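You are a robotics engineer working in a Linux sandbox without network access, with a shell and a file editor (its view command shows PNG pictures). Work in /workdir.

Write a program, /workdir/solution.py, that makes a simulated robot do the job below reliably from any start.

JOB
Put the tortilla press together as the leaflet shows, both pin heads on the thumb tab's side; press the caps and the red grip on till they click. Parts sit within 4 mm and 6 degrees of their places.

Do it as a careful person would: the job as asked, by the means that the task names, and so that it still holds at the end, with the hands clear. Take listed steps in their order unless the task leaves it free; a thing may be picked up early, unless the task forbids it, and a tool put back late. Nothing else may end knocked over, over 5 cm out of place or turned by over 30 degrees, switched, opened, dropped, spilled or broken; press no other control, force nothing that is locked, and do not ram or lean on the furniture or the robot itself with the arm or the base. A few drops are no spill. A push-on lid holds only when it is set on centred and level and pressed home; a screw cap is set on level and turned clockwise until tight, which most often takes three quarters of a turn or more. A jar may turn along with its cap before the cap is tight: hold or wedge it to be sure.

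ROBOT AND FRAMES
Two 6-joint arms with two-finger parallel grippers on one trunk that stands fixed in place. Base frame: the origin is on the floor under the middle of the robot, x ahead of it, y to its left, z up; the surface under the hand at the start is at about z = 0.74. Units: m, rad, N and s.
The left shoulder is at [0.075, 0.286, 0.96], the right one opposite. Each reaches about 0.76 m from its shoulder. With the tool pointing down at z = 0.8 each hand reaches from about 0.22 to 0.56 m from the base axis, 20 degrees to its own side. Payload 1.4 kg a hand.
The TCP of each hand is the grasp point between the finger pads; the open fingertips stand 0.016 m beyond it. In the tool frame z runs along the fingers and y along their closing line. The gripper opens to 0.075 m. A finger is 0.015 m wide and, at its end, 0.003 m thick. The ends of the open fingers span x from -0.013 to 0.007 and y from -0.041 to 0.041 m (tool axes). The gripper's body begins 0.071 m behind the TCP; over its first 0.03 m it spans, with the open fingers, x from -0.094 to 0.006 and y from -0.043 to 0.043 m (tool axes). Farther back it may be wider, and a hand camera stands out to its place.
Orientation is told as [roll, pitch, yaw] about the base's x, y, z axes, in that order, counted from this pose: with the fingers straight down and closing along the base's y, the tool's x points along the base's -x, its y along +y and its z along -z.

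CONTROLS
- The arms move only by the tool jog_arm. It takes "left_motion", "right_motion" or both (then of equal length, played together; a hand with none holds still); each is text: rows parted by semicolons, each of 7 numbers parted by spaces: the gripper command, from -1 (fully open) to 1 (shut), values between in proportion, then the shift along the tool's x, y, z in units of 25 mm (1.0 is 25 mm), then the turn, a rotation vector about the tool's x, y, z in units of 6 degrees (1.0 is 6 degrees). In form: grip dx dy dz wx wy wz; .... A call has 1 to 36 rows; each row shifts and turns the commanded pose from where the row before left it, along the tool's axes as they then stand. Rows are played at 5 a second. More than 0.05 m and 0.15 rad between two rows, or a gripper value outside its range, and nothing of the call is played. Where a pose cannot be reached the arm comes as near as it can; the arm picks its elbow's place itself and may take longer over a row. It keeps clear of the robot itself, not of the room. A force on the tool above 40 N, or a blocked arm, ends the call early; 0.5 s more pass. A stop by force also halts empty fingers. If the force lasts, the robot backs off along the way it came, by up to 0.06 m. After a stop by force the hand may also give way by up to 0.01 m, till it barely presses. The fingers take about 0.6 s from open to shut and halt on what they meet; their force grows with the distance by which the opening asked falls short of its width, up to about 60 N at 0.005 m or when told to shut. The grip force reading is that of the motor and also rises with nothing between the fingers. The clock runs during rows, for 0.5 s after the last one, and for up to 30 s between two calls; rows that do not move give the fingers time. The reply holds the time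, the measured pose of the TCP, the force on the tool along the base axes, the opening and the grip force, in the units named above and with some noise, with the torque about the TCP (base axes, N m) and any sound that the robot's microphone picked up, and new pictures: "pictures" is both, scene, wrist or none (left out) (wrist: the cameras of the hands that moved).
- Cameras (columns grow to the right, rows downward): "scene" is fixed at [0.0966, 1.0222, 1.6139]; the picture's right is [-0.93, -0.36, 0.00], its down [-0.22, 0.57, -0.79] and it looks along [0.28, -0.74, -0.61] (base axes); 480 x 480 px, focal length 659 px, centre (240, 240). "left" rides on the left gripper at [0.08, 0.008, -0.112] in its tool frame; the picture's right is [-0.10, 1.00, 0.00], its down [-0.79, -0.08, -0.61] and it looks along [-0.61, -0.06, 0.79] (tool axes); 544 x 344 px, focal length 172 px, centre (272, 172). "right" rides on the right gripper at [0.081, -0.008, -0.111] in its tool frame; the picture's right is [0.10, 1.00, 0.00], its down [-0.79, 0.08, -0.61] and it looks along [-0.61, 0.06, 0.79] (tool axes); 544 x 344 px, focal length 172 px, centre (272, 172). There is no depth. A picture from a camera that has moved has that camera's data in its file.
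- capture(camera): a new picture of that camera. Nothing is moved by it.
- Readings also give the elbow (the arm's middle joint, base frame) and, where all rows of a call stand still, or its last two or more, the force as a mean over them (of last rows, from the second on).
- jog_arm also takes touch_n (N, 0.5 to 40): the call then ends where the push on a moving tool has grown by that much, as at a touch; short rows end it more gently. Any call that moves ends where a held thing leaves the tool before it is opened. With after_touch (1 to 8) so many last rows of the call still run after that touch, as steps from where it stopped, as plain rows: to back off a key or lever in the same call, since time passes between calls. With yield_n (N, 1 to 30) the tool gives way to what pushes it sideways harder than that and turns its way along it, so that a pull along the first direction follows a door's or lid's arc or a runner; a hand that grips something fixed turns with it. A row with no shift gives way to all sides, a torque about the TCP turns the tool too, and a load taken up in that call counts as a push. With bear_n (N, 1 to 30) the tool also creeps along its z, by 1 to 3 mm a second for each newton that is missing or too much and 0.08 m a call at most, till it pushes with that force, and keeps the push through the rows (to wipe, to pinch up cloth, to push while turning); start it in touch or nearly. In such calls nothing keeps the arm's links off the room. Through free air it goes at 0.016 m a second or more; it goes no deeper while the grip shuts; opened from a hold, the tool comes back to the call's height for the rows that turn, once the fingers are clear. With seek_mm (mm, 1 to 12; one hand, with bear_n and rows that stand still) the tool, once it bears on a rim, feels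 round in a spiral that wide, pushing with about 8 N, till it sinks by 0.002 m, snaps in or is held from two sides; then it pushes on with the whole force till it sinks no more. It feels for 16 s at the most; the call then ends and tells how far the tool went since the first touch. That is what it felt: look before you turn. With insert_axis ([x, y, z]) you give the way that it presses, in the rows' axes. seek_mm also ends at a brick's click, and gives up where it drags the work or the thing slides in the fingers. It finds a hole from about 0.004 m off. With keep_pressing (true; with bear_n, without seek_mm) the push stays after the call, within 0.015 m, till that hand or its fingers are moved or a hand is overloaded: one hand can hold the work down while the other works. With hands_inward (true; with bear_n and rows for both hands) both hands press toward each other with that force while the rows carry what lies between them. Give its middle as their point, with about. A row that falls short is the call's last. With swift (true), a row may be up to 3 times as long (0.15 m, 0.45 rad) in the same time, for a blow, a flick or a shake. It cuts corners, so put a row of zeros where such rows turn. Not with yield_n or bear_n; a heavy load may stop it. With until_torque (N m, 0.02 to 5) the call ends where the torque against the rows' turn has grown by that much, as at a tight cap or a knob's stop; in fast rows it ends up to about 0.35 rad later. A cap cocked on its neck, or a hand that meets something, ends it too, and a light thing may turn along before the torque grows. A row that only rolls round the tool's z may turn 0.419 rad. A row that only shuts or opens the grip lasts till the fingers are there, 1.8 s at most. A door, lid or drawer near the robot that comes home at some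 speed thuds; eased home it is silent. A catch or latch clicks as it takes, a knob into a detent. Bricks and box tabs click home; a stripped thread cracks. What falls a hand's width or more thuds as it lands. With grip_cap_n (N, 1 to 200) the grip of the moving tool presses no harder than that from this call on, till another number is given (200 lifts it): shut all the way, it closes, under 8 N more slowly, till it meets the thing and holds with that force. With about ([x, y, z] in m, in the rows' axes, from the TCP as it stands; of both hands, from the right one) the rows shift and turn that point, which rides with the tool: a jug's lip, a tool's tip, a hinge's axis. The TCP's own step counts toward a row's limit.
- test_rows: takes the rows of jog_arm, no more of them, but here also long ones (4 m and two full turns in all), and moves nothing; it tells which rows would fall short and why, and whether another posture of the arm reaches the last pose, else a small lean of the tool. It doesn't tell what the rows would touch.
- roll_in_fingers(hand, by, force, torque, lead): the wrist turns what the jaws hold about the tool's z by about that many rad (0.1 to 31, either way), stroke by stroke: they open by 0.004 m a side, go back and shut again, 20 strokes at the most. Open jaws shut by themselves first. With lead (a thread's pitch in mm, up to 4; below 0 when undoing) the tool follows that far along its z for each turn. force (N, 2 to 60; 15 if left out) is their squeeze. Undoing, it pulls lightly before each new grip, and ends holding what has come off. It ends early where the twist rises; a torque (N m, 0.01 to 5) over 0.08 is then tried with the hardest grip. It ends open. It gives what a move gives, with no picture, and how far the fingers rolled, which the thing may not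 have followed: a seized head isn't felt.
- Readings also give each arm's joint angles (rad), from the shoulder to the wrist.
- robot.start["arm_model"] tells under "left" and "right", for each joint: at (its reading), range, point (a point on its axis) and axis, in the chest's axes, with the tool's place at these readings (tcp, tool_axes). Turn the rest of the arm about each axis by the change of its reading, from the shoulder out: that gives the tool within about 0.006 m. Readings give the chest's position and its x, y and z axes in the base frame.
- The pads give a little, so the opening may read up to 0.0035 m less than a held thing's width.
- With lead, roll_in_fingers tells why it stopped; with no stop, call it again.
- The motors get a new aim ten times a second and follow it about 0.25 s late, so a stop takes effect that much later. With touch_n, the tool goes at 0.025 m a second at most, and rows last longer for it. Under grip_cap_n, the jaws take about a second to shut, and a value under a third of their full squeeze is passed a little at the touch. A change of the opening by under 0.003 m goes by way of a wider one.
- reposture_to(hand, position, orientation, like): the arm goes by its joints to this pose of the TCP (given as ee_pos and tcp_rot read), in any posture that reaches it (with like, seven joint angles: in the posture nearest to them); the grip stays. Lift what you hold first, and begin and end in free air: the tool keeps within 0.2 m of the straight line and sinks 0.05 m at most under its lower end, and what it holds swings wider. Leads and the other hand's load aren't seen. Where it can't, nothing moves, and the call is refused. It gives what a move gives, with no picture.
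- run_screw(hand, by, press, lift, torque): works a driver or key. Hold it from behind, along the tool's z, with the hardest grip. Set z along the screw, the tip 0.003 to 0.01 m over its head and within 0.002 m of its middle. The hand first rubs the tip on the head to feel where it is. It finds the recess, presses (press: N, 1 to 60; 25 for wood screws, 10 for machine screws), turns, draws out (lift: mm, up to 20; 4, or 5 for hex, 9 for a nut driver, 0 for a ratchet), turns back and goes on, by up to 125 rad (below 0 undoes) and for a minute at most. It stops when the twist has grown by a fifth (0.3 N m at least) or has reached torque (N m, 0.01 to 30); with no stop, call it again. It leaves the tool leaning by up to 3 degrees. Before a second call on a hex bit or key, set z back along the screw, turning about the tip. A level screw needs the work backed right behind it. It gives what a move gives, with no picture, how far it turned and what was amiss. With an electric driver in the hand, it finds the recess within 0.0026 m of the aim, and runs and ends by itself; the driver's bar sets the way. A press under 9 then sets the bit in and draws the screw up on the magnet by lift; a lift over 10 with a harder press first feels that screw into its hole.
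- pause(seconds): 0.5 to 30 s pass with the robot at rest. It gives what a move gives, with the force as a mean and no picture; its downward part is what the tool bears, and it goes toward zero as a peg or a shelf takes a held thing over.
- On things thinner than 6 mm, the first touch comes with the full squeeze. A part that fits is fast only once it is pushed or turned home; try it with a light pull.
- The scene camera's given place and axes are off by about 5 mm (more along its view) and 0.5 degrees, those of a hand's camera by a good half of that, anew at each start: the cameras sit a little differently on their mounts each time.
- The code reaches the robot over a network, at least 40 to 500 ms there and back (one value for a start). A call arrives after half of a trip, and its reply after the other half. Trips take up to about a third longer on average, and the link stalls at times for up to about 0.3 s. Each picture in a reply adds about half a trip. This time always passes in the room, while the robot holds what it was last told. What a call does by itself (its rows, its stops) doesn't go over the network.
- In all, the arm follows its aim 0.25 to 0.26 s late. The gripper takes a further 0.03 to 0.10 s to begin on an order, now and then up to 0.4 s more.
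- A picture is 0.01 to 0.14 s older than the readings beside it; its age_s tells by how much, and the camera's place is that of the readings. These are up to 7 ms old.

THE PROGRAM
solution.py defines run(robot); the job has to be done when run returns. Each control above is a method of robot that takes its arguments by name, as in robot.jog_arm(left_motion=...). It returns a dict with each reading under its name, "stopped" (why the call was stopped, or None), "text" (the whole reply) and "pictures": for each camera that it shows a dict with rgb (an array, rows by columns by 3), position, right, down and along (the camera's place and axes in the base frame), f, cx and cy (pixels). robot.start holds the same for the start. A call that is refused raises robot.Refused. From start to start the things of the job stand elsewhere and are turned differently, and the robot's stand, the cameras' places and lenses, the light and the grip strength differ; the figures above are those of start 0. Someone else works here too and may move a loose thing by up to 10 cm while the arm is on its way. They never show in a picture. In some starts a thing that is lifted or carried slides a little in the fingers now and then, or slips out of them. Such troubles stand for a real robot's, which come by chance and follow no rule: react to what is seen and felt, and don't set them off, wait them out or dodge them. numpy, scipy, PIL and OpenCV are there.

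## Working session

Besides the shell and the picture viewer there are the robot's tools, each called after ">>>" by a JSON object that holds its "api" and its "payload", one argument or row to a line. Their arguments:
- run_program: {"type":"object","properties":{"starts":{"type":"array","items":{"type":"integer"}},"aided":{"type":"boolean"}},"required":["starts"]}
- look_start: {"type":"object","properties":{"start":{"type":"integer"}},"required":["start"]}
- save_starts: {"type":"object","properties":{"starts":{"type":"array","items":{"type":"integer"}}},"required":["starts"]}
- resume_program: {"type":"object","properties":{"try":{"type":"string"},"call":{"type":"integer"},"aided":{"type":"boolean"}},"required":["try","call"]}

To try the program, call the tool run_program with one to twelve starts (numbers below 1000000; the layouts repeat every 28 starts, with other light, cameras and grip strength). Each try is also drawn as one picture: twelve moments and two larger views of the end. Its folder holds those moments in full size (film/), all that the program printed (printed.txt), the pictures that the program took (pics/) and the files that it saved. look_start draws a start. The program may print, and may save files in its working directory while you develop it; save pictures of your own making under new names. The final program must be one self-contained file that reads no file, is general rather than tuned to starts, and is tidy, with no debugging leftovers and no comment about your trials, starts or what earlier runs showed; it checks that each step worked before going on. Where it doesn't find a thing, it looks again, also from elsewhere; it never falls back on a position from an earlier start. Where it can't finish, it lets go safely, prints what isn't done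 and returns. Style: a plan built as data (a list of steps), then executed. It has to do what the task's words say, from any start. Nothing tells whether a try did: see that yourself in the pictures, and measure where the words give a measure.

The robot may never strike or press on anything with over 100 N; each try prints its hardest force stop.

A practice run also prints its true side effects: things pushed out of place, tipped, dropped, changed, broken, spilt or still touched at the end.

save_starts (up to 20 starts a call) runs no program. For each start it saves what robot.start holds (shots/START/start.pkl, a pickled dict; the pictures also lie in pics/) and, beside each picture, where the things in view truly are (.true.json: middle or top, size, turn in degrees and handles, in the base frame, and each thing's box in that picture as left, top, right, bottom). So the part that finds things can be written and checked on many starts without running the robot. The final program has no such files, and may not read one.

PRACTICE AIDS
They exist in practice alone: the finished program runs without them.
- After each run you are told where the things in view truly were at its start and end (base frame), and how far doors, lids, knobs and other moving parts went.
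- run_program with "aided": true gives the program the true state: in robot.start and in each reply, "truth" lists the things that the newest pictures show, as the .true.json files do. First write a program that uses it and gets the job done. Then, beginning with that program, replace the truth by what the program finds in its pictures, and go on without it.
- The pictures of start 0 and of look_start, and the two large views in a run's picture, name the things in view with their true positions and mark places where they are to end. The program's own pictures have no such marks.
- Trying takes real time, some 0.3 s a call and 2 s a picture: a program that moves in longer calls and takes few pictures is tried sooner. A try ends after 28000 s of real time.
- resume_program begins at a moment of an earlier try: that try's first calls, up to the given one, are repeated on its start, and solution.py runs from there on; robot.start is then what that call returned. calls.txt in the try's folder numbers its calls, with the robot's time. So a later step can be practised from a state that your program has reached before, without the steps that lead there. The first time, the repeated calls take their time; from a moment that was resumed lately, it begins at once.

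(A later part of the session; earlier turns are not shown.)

View /tmp/a.png

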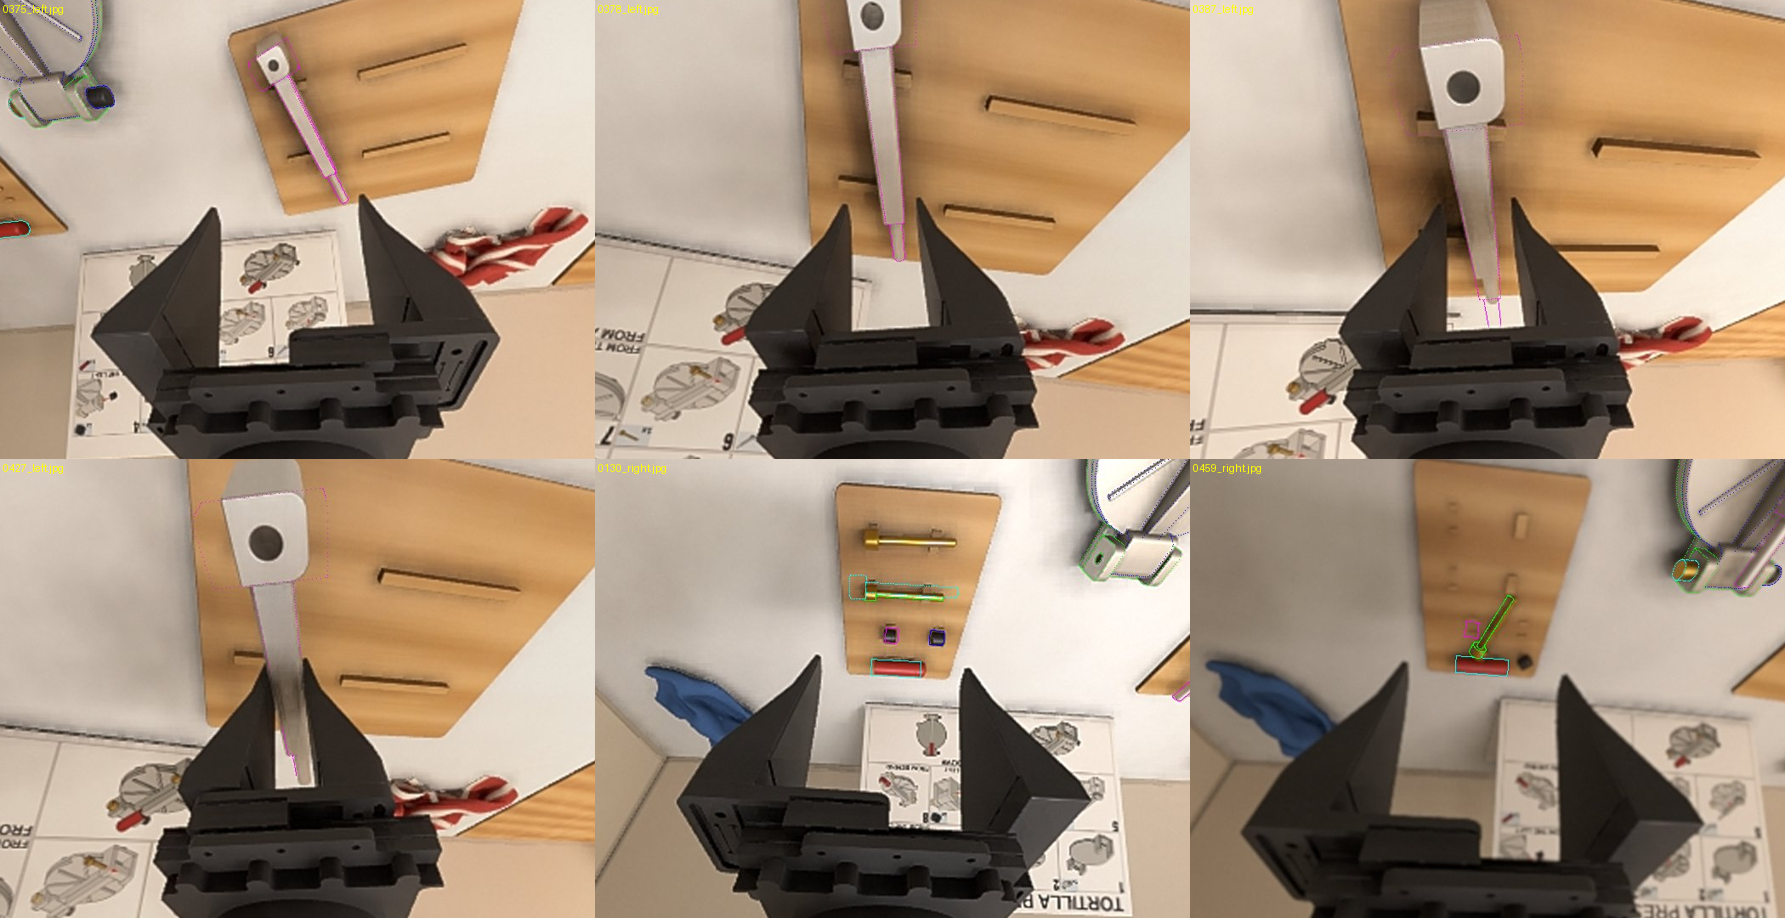

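```bash
cd /workdir && for r in 047_start2808 047_start2811 047_start2820; do echo == $r; grep -n -B7 -A14 'has slipped' runs/$r/dev.txt | grep 'jog_ l\|!!\|find\|> enter\|> steer' | sed 's/ \+/ /g' | cut -c1-150 | awk '/far cap/{next} {print}' | head -48; done
```

```text
== 047_start2808
372-365 jog_ l p[500.5 214.8 777.8] gap 15.4 F[0.7, -0.8, 0.5]
373-366 jog_ l p[498.7 215.4 833.6] gap 15.4 F[0.2, -0.7, -3.4]
375-368 jog_ l p[500.1 214.7 864.6] gap 15.4 F[-0.1, -0.1, -3.2]
376-!! 368 FAULT drop lever left 91
377-369 jog_ l p[501.7 214.6 869. ] gap 22.3 F[-0.3, -0.8, -2.2] heard: thud
378-370 jog_ l p[501.8 214.3 869.3] gap 0.0 F[1.4, -0.6, -1.7]
379:!! 370 lay the lever into the tall fork: the lever has slipped out of the left hand
381-371 jog_ l p[501.7 214.3 869.5] gap 15.1 F[0.2, -0.4, -2.2]
382-372 jog_ l p[501.8 214.5 868.8] gap 15.1 F[2.8, -0.4, 1.2]
384-373 jog_ l p[501.8 214.4 877.9] gap 15.1 F[0.7, -0.4, -2.4]
391-378 jog_ l p[459.6 215.8 962.8] gap 15.1 F[0.4, 0.3, -2.9]
392-379 jog_ l p[459.7 215.2 965.8] gap 74.6 F[2.1, 0.1, -0.8]
412-399 jog_ l p[498.1 213.5 779.6] gap 15.4 F[-2.5, 0.9, -0.8]
413-400 jog_ l p[498.5 215.3 779.4] gap 15.4 F[3.4, -1.0, 0.2]
414-401 jog_ l p[498.7 214.5 779.8] gap 15.4 F[1.5, 0.2, 0.0]
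415-402 jog_ l p[501.3 214.4 841.8] gap 0.0 F[0.1, 0.3, -2.6]
416:!! 402 lay the lever into the tall fork: the lever has slipped out of the left hand
418-403 jog_ l p[500.9 214.6 843.4] gap 15.1 F[3.3, -0.6, -2.3]
419-404 jog_ l p[500.7 214.7 842.5] gap 15.1 F[1.8, -0.4, -0.4]
421-405 jog_ l p[499.6 214.5 878.9] gap 15.1 F[-1.5, -0.5, -2.9]
425-407 jog_ l p[460.5 213.1 966.4] gap 15.1 F[-1.8, 1.2, -2.9]
426-408 jog_ l p[460.1 212.5 966.7] gap 74.9 F[-2.1, 0.0, -2.6]
429- 409 find l0.0/0.0 lever True [433.2 222.2 763. ] [-0.4 -0.4 0.3] x8
== 047_start2811
70-45 jog_ l p[532. 437.7 789. ] gap 15.9 F[-0.8, -0.6, -3.6]
71-46 jog_ l p[531. 436.7 840. ] gap 15.9 F[-1.4, -0.6, -8.0]
73-48 jog_ l p[531.3 436.4 864.7] gap 15.9 F[-0.6, -0.5, -8.3]
74-!! 48 FAULT drop lid left 84
75-49 jog_ l p[538.4 438.4 890.5] gap 22.8 F[0.0, -0.6, -1.8]
76-50 jog_ l p[538.6 438.5 890.8] gap 0.0 F[1.7, 0.4, -1.4]
77:!! 50 lay the lid into the low fork: the lid has slipped out of the left hand
79-51 jog_ l p[538.7 438.5 891. ] gap 15.9 F[1.7, 0.5, -1.4]
80-52 jog_ l p[538.8 438.1 890.3] gap 15.9 F[1.6, 0.9, 0.4]
82-53 jog_ l p[538.8 438.1 890.3] gap 15.9 F[2.9, 0.7, 0.4]
86-55 jog_ l p[514.1 382. 910.4] gap 15.9 F[0.5, 0.6, -3.3]
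87-56 jog_ l p[514.1 381.8 914.5] gap 74.8 F[-1.7, 0.6, -2.1]
90- 57 find l0.2/0.0 lid True [510.3 433.1 754.9] [ 0.2 -0.1 -1.5] x8
100-63 jog_ l p[529.1 434.9 784. ] gap 35.8 F[-1.1, -0.2, 2.3]
103-65 jog_ l p[529.3 435. 785.9] gap 15.8 F[-2.3, 0.3, 5.4]
104-66 jog_ l p[528.9 436.3 787.2] gap 15.8 F[1.8, 0.8, 1.7]
105-67 jog_ l p[529.7 436.3 788.8] gap 15.8 F[2.2, 1.0, -3.1]
106-68 jog_ l p[540.5 439.6 868. ] gap 0.0 F[-0.9, -0.1, -2.1]
107:!! 68 lay the lid into the low fork: the lid has slipped out of the left hand
109-69 jog_ l p[540.8 439.4 868.3] gap 16.1 F[4.7, 1.5, 0.1]
110-70 jog_ l p[540.5 439.1 867.2] gap 16.1 F[-3.2, -1.5, -1.5]
112-71 jog_ l p[538.7 438.7 877.5] gap 16.1 F[-1.2, -0.7, -1.7]
116-73 jog_ l p[520.4 384.7 918.3] gap 16.1 F[1.2, 0.9, -1.8]
117-74 jog_ l p[520.4 384.6 918.6] gap 75.0 F[2.5, 0.7, -1.7]
120- 75 find l0.3/0.0 lid True [511.7 430.5 755.7] [ 0.3 -0.6 -2.2] x8
143-> enter_fork lid
144-93 jog_ l p[384.4 51.4 866.8] gap 15.6 F[0.6, -0.5, -2.0]
146-> steer left 4.5
147-96 jog_ l p[383.6 59.4 856.7] gap 15.5 F[3.6, -4.1, -3.6]
149-99 jog_ l p[388.6 54.2 870.7] gap 0.0 F[-0.7, 0.0, 0.0] stopped in row 1 (left hand): the held thing left the tool; the commanded pose is now the 
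150:!! 99 lay the lid into the low fork: the lid has slipped out of the left hand
152-100 jog_ l p[388.4 54.1 870.6] gap 15.9 F[-0.1, 0.2, 0.6]
153-101 jog_ l p[388. 53.6 870.4] gap 15.9 F[0.5, 0.3, -0.3]
155-102 jog_ l p[386.9 55.2 884.8] gap 15.9 F[-0.8, 0.3, -2.7]
157-104 jog_ l p[386.6 55.3 884. ] gap 15.9 F[1.5, -1.0, 0.8]
381-332 jog_ l p[390.4 118.8 792.3] gap 16.6 F[0.4, 0.1, 0.7]
382-333 jog_ l p[390.4 119.4 850.8] gap 16.6 F[0.6, 0.2, -1.8]
384-335 jog_ l p[390.1 120.1 884.2] gap 16.6 F[0.0, 0.8, -2.1]
386-336 jog_ l p[388.7 121.1 885.8] gap 23.6 F[-0.9, 0.9, -3.1]
387-337 jog_ l p[388.8 120.8 886.1] gap 0.2 F[-0.8, -0.2, -1.6]
390-338 jog_ l p[388.9 120.6 886.3] gap 17.0 F[-0.2, -0.3, -2.4]
391-339 jog_ l p[388.8 120.1 885.7] gap 17.0 F[-0.8, 0.7, 0.4]
393-340 jog_ l p[388.8 120.1 885.8] gap 17.0 F[-1.0, -0.2, -0.1]
397-342 jog_ l p[357.1 159.5 915.8] gap 17.0 F[0.6, 1.4, -2.8]
398-343 jog_ l p[357.8 160.4 916. ] gap 74.9 F[0.2, 1.0, -2.9]
523-449 jog_ l p[498.1 309.4 778.9] gap 15.5 F[-1.0, 0.1, -1.7]
524-450 jog_ l p[497.4 309.5 835.9] gap 15.5 F[-0.4, -0.4, -3.7]
526-452 jog_ l p[499.3 309.5 853.5] gap 15.5 F[-1.1, 0.5, -4.7]
== 047_start2820
372-352 jog_ l p[505.9 220.9 776.8] gap 15.2 F[2.2, 0.2, 0.9]
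373-353 jog_ l p[506.1 222.6 776.7] gap 15.2 F[-1.3, 0.2, -0.4]
374-354 jog_ l p[506.3 222.8 777.1] gap 15.2 F[-1.2, -0.1, -1.8]
375-355 jog_ l p[510.8 222.3 837.2] gap 0.0 F[0.8, 0.0, 0.3] stopped in row 9 (left hand): the held thing left the tool; the commanded pose is now the
376:!! 355 lay the lever into the tall fork: the lever has slipped out of the left hand
378-356 jog_ l p[511.8 222. 836.8] gap 15.1 F[1.9, -0.6, 1.5]
379-357 jog_ l p[511.8 221.3 836.4] gap 15.1 F[-2.9, 1.0, 1.2]
381-358 jog_ l p[509.7 221.8 868.7] gap 15.1 F[-1.1, 0.1, -2.1]
383-360 jog_ l p[508.6 221.7 867.6] gap 15.1 F[-0.5, 0.3, 0.5]
473-!! 442 FAULT drop near pin right 71
476:!! 444 push the near pin through from the thumb tab's side: the near pin has slipped out of the right hand
481-447 jog_ l p[333.3 -1.3 883.5] gap 34.3 F[0.1, -0.4, -1.4]
485-449 jog_ l p[308.1 428. 932.2] gap 34.3 F[4.5, 1.4, 1.3]
487-451 jog_ l p[306.3 429.2 931. ] gap 34.3 F[0.4, -0.7, -0.5]
```

```bash
cd /workdir && sed -n 1,94p src/p1_shapes.py | sed -n '1,60p'; grep -n "find" dev/hook.py dev/mock.py | cut -c1-160
```

```text
"""Puts the tortilla press together as its leaflet shows.

Every part has an edge model. A Kalman filter fits these models to the pictures and so keeps the
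poses of the parts and the true poses of the hands. The job is a list of steps (PLAN); each step
steers by the pictures, checks its result and tries again where it has to.
"""
from collections import Counter, namedtuple
from itertools import product

import cv2
import numpy as np
from scipy.spatial import ConvexHull
from scipy.spatial.transform import Rotation

MM = 0.001
DEG = np.pi / 180
TABLE = 0.74
UP = np.array([0.0, 0.0, 1.0])
HANDS = ("left", "right")
SIDE = {"left": 1, "right": -1}


class Trouble(Exception):
    """A step did not work as it should."""


class NotSeen(Trouble):
    def __init__(self, name):
        super().__init__(f"the {name} does not show where it was")
        self.name = name


class Slipped(Trouble):
    def __init__(self, hand, name):
        super().__init__(f"the {name} has slipped out of the {hand} hand")
        self.hand, self.name = hand, name


class Askew(Trouble):
    def __init__(self, name):
        super().__init__(f"the {name} has slid in the fingers")


class Stuck(Trouble):
    def __init__(self, name, way):
        super().__init__(f"the {name} sticks {way:.0f} mm before its place")
        self.name, self.way = name, way


class Crowded(Trouble):
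    def __init__(self, hand):
        super().__init__(f"the other arm is in the {hand} arm's way")
        self.hand = hand


# ---------------------------------------------------------------- poses

def turn(vector):
    return Rotation.from_rotvec(vector).as_matrix()

dev/hook.py:63:_find=World.find
dev/hook.py:64:def find(self,picture,name,*a,**k):
dev/hook.py:65:    T0=[self.pose(picture.camera)];r=_find(self,picture,name,*a,**k);logged(self,[picture],{name:r},T0,'find');return r
dev/hook.py:66:World.find=find
dev/mock.py:58:def find(w,picture,name,*a,**k):
dev/mock.py:61:World.find=find;World.fit=lambda w,*a:{};World.confirm=lambda *a:False
```

```bash
cd /workdir && ls && ls dev src && wc -l src/*.py
```

```text
dev
pics
runs
shots
solution.py
src
src_028
src_033
src_old1
start0
dev:
__pycache__
an3.py
an5.py
an5b.py
an5c.py
ba.py
ba0.pkl
ba1.pkl
ba2.py
bl.py
bl2.py
build.py
capg.py
capz.py
clear.py
corr.py
dbg.py
e1.py
e10.py
e11.py
e12.py
e13.py
e2.py
e3.py
e4.py
e5.py
e6.py
e7.py
e8.py
e9.py
enters.py
err.py
ex.py
ex1.py
ex2.py
ex3.py
ex_arm.py
fault.py
feeds.py
fing.pkl
fing.py
fing2.py
g1.py
geo.py
gripz.py
hook.py
j4.py
lag.py
leash.py
lib0.py
lint.py
ln.sh
load.py
log.sh
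mock.py
mont.py
obs.py
obs2.py
obs3.py
obs4.py
off.py
press.py
r1.py
r2.py
r3.py
r4.py
reach4.py
replay.py
sub.py
swing.py
t1.py
t2.py
t3.py
t4.py
tl.sh
viewlist.py
views.py
vis.py

src:
p1_shapes.py
p2_vision.py
p3_arm.py
p4_job.py
p5_run.py
  276 src/p1_shapes.py
  477 src/p2_vision.py
  370 src/p3_arm.py
  599 src/p4_job.py
   43 src/p5_run.py
 1765 total
```

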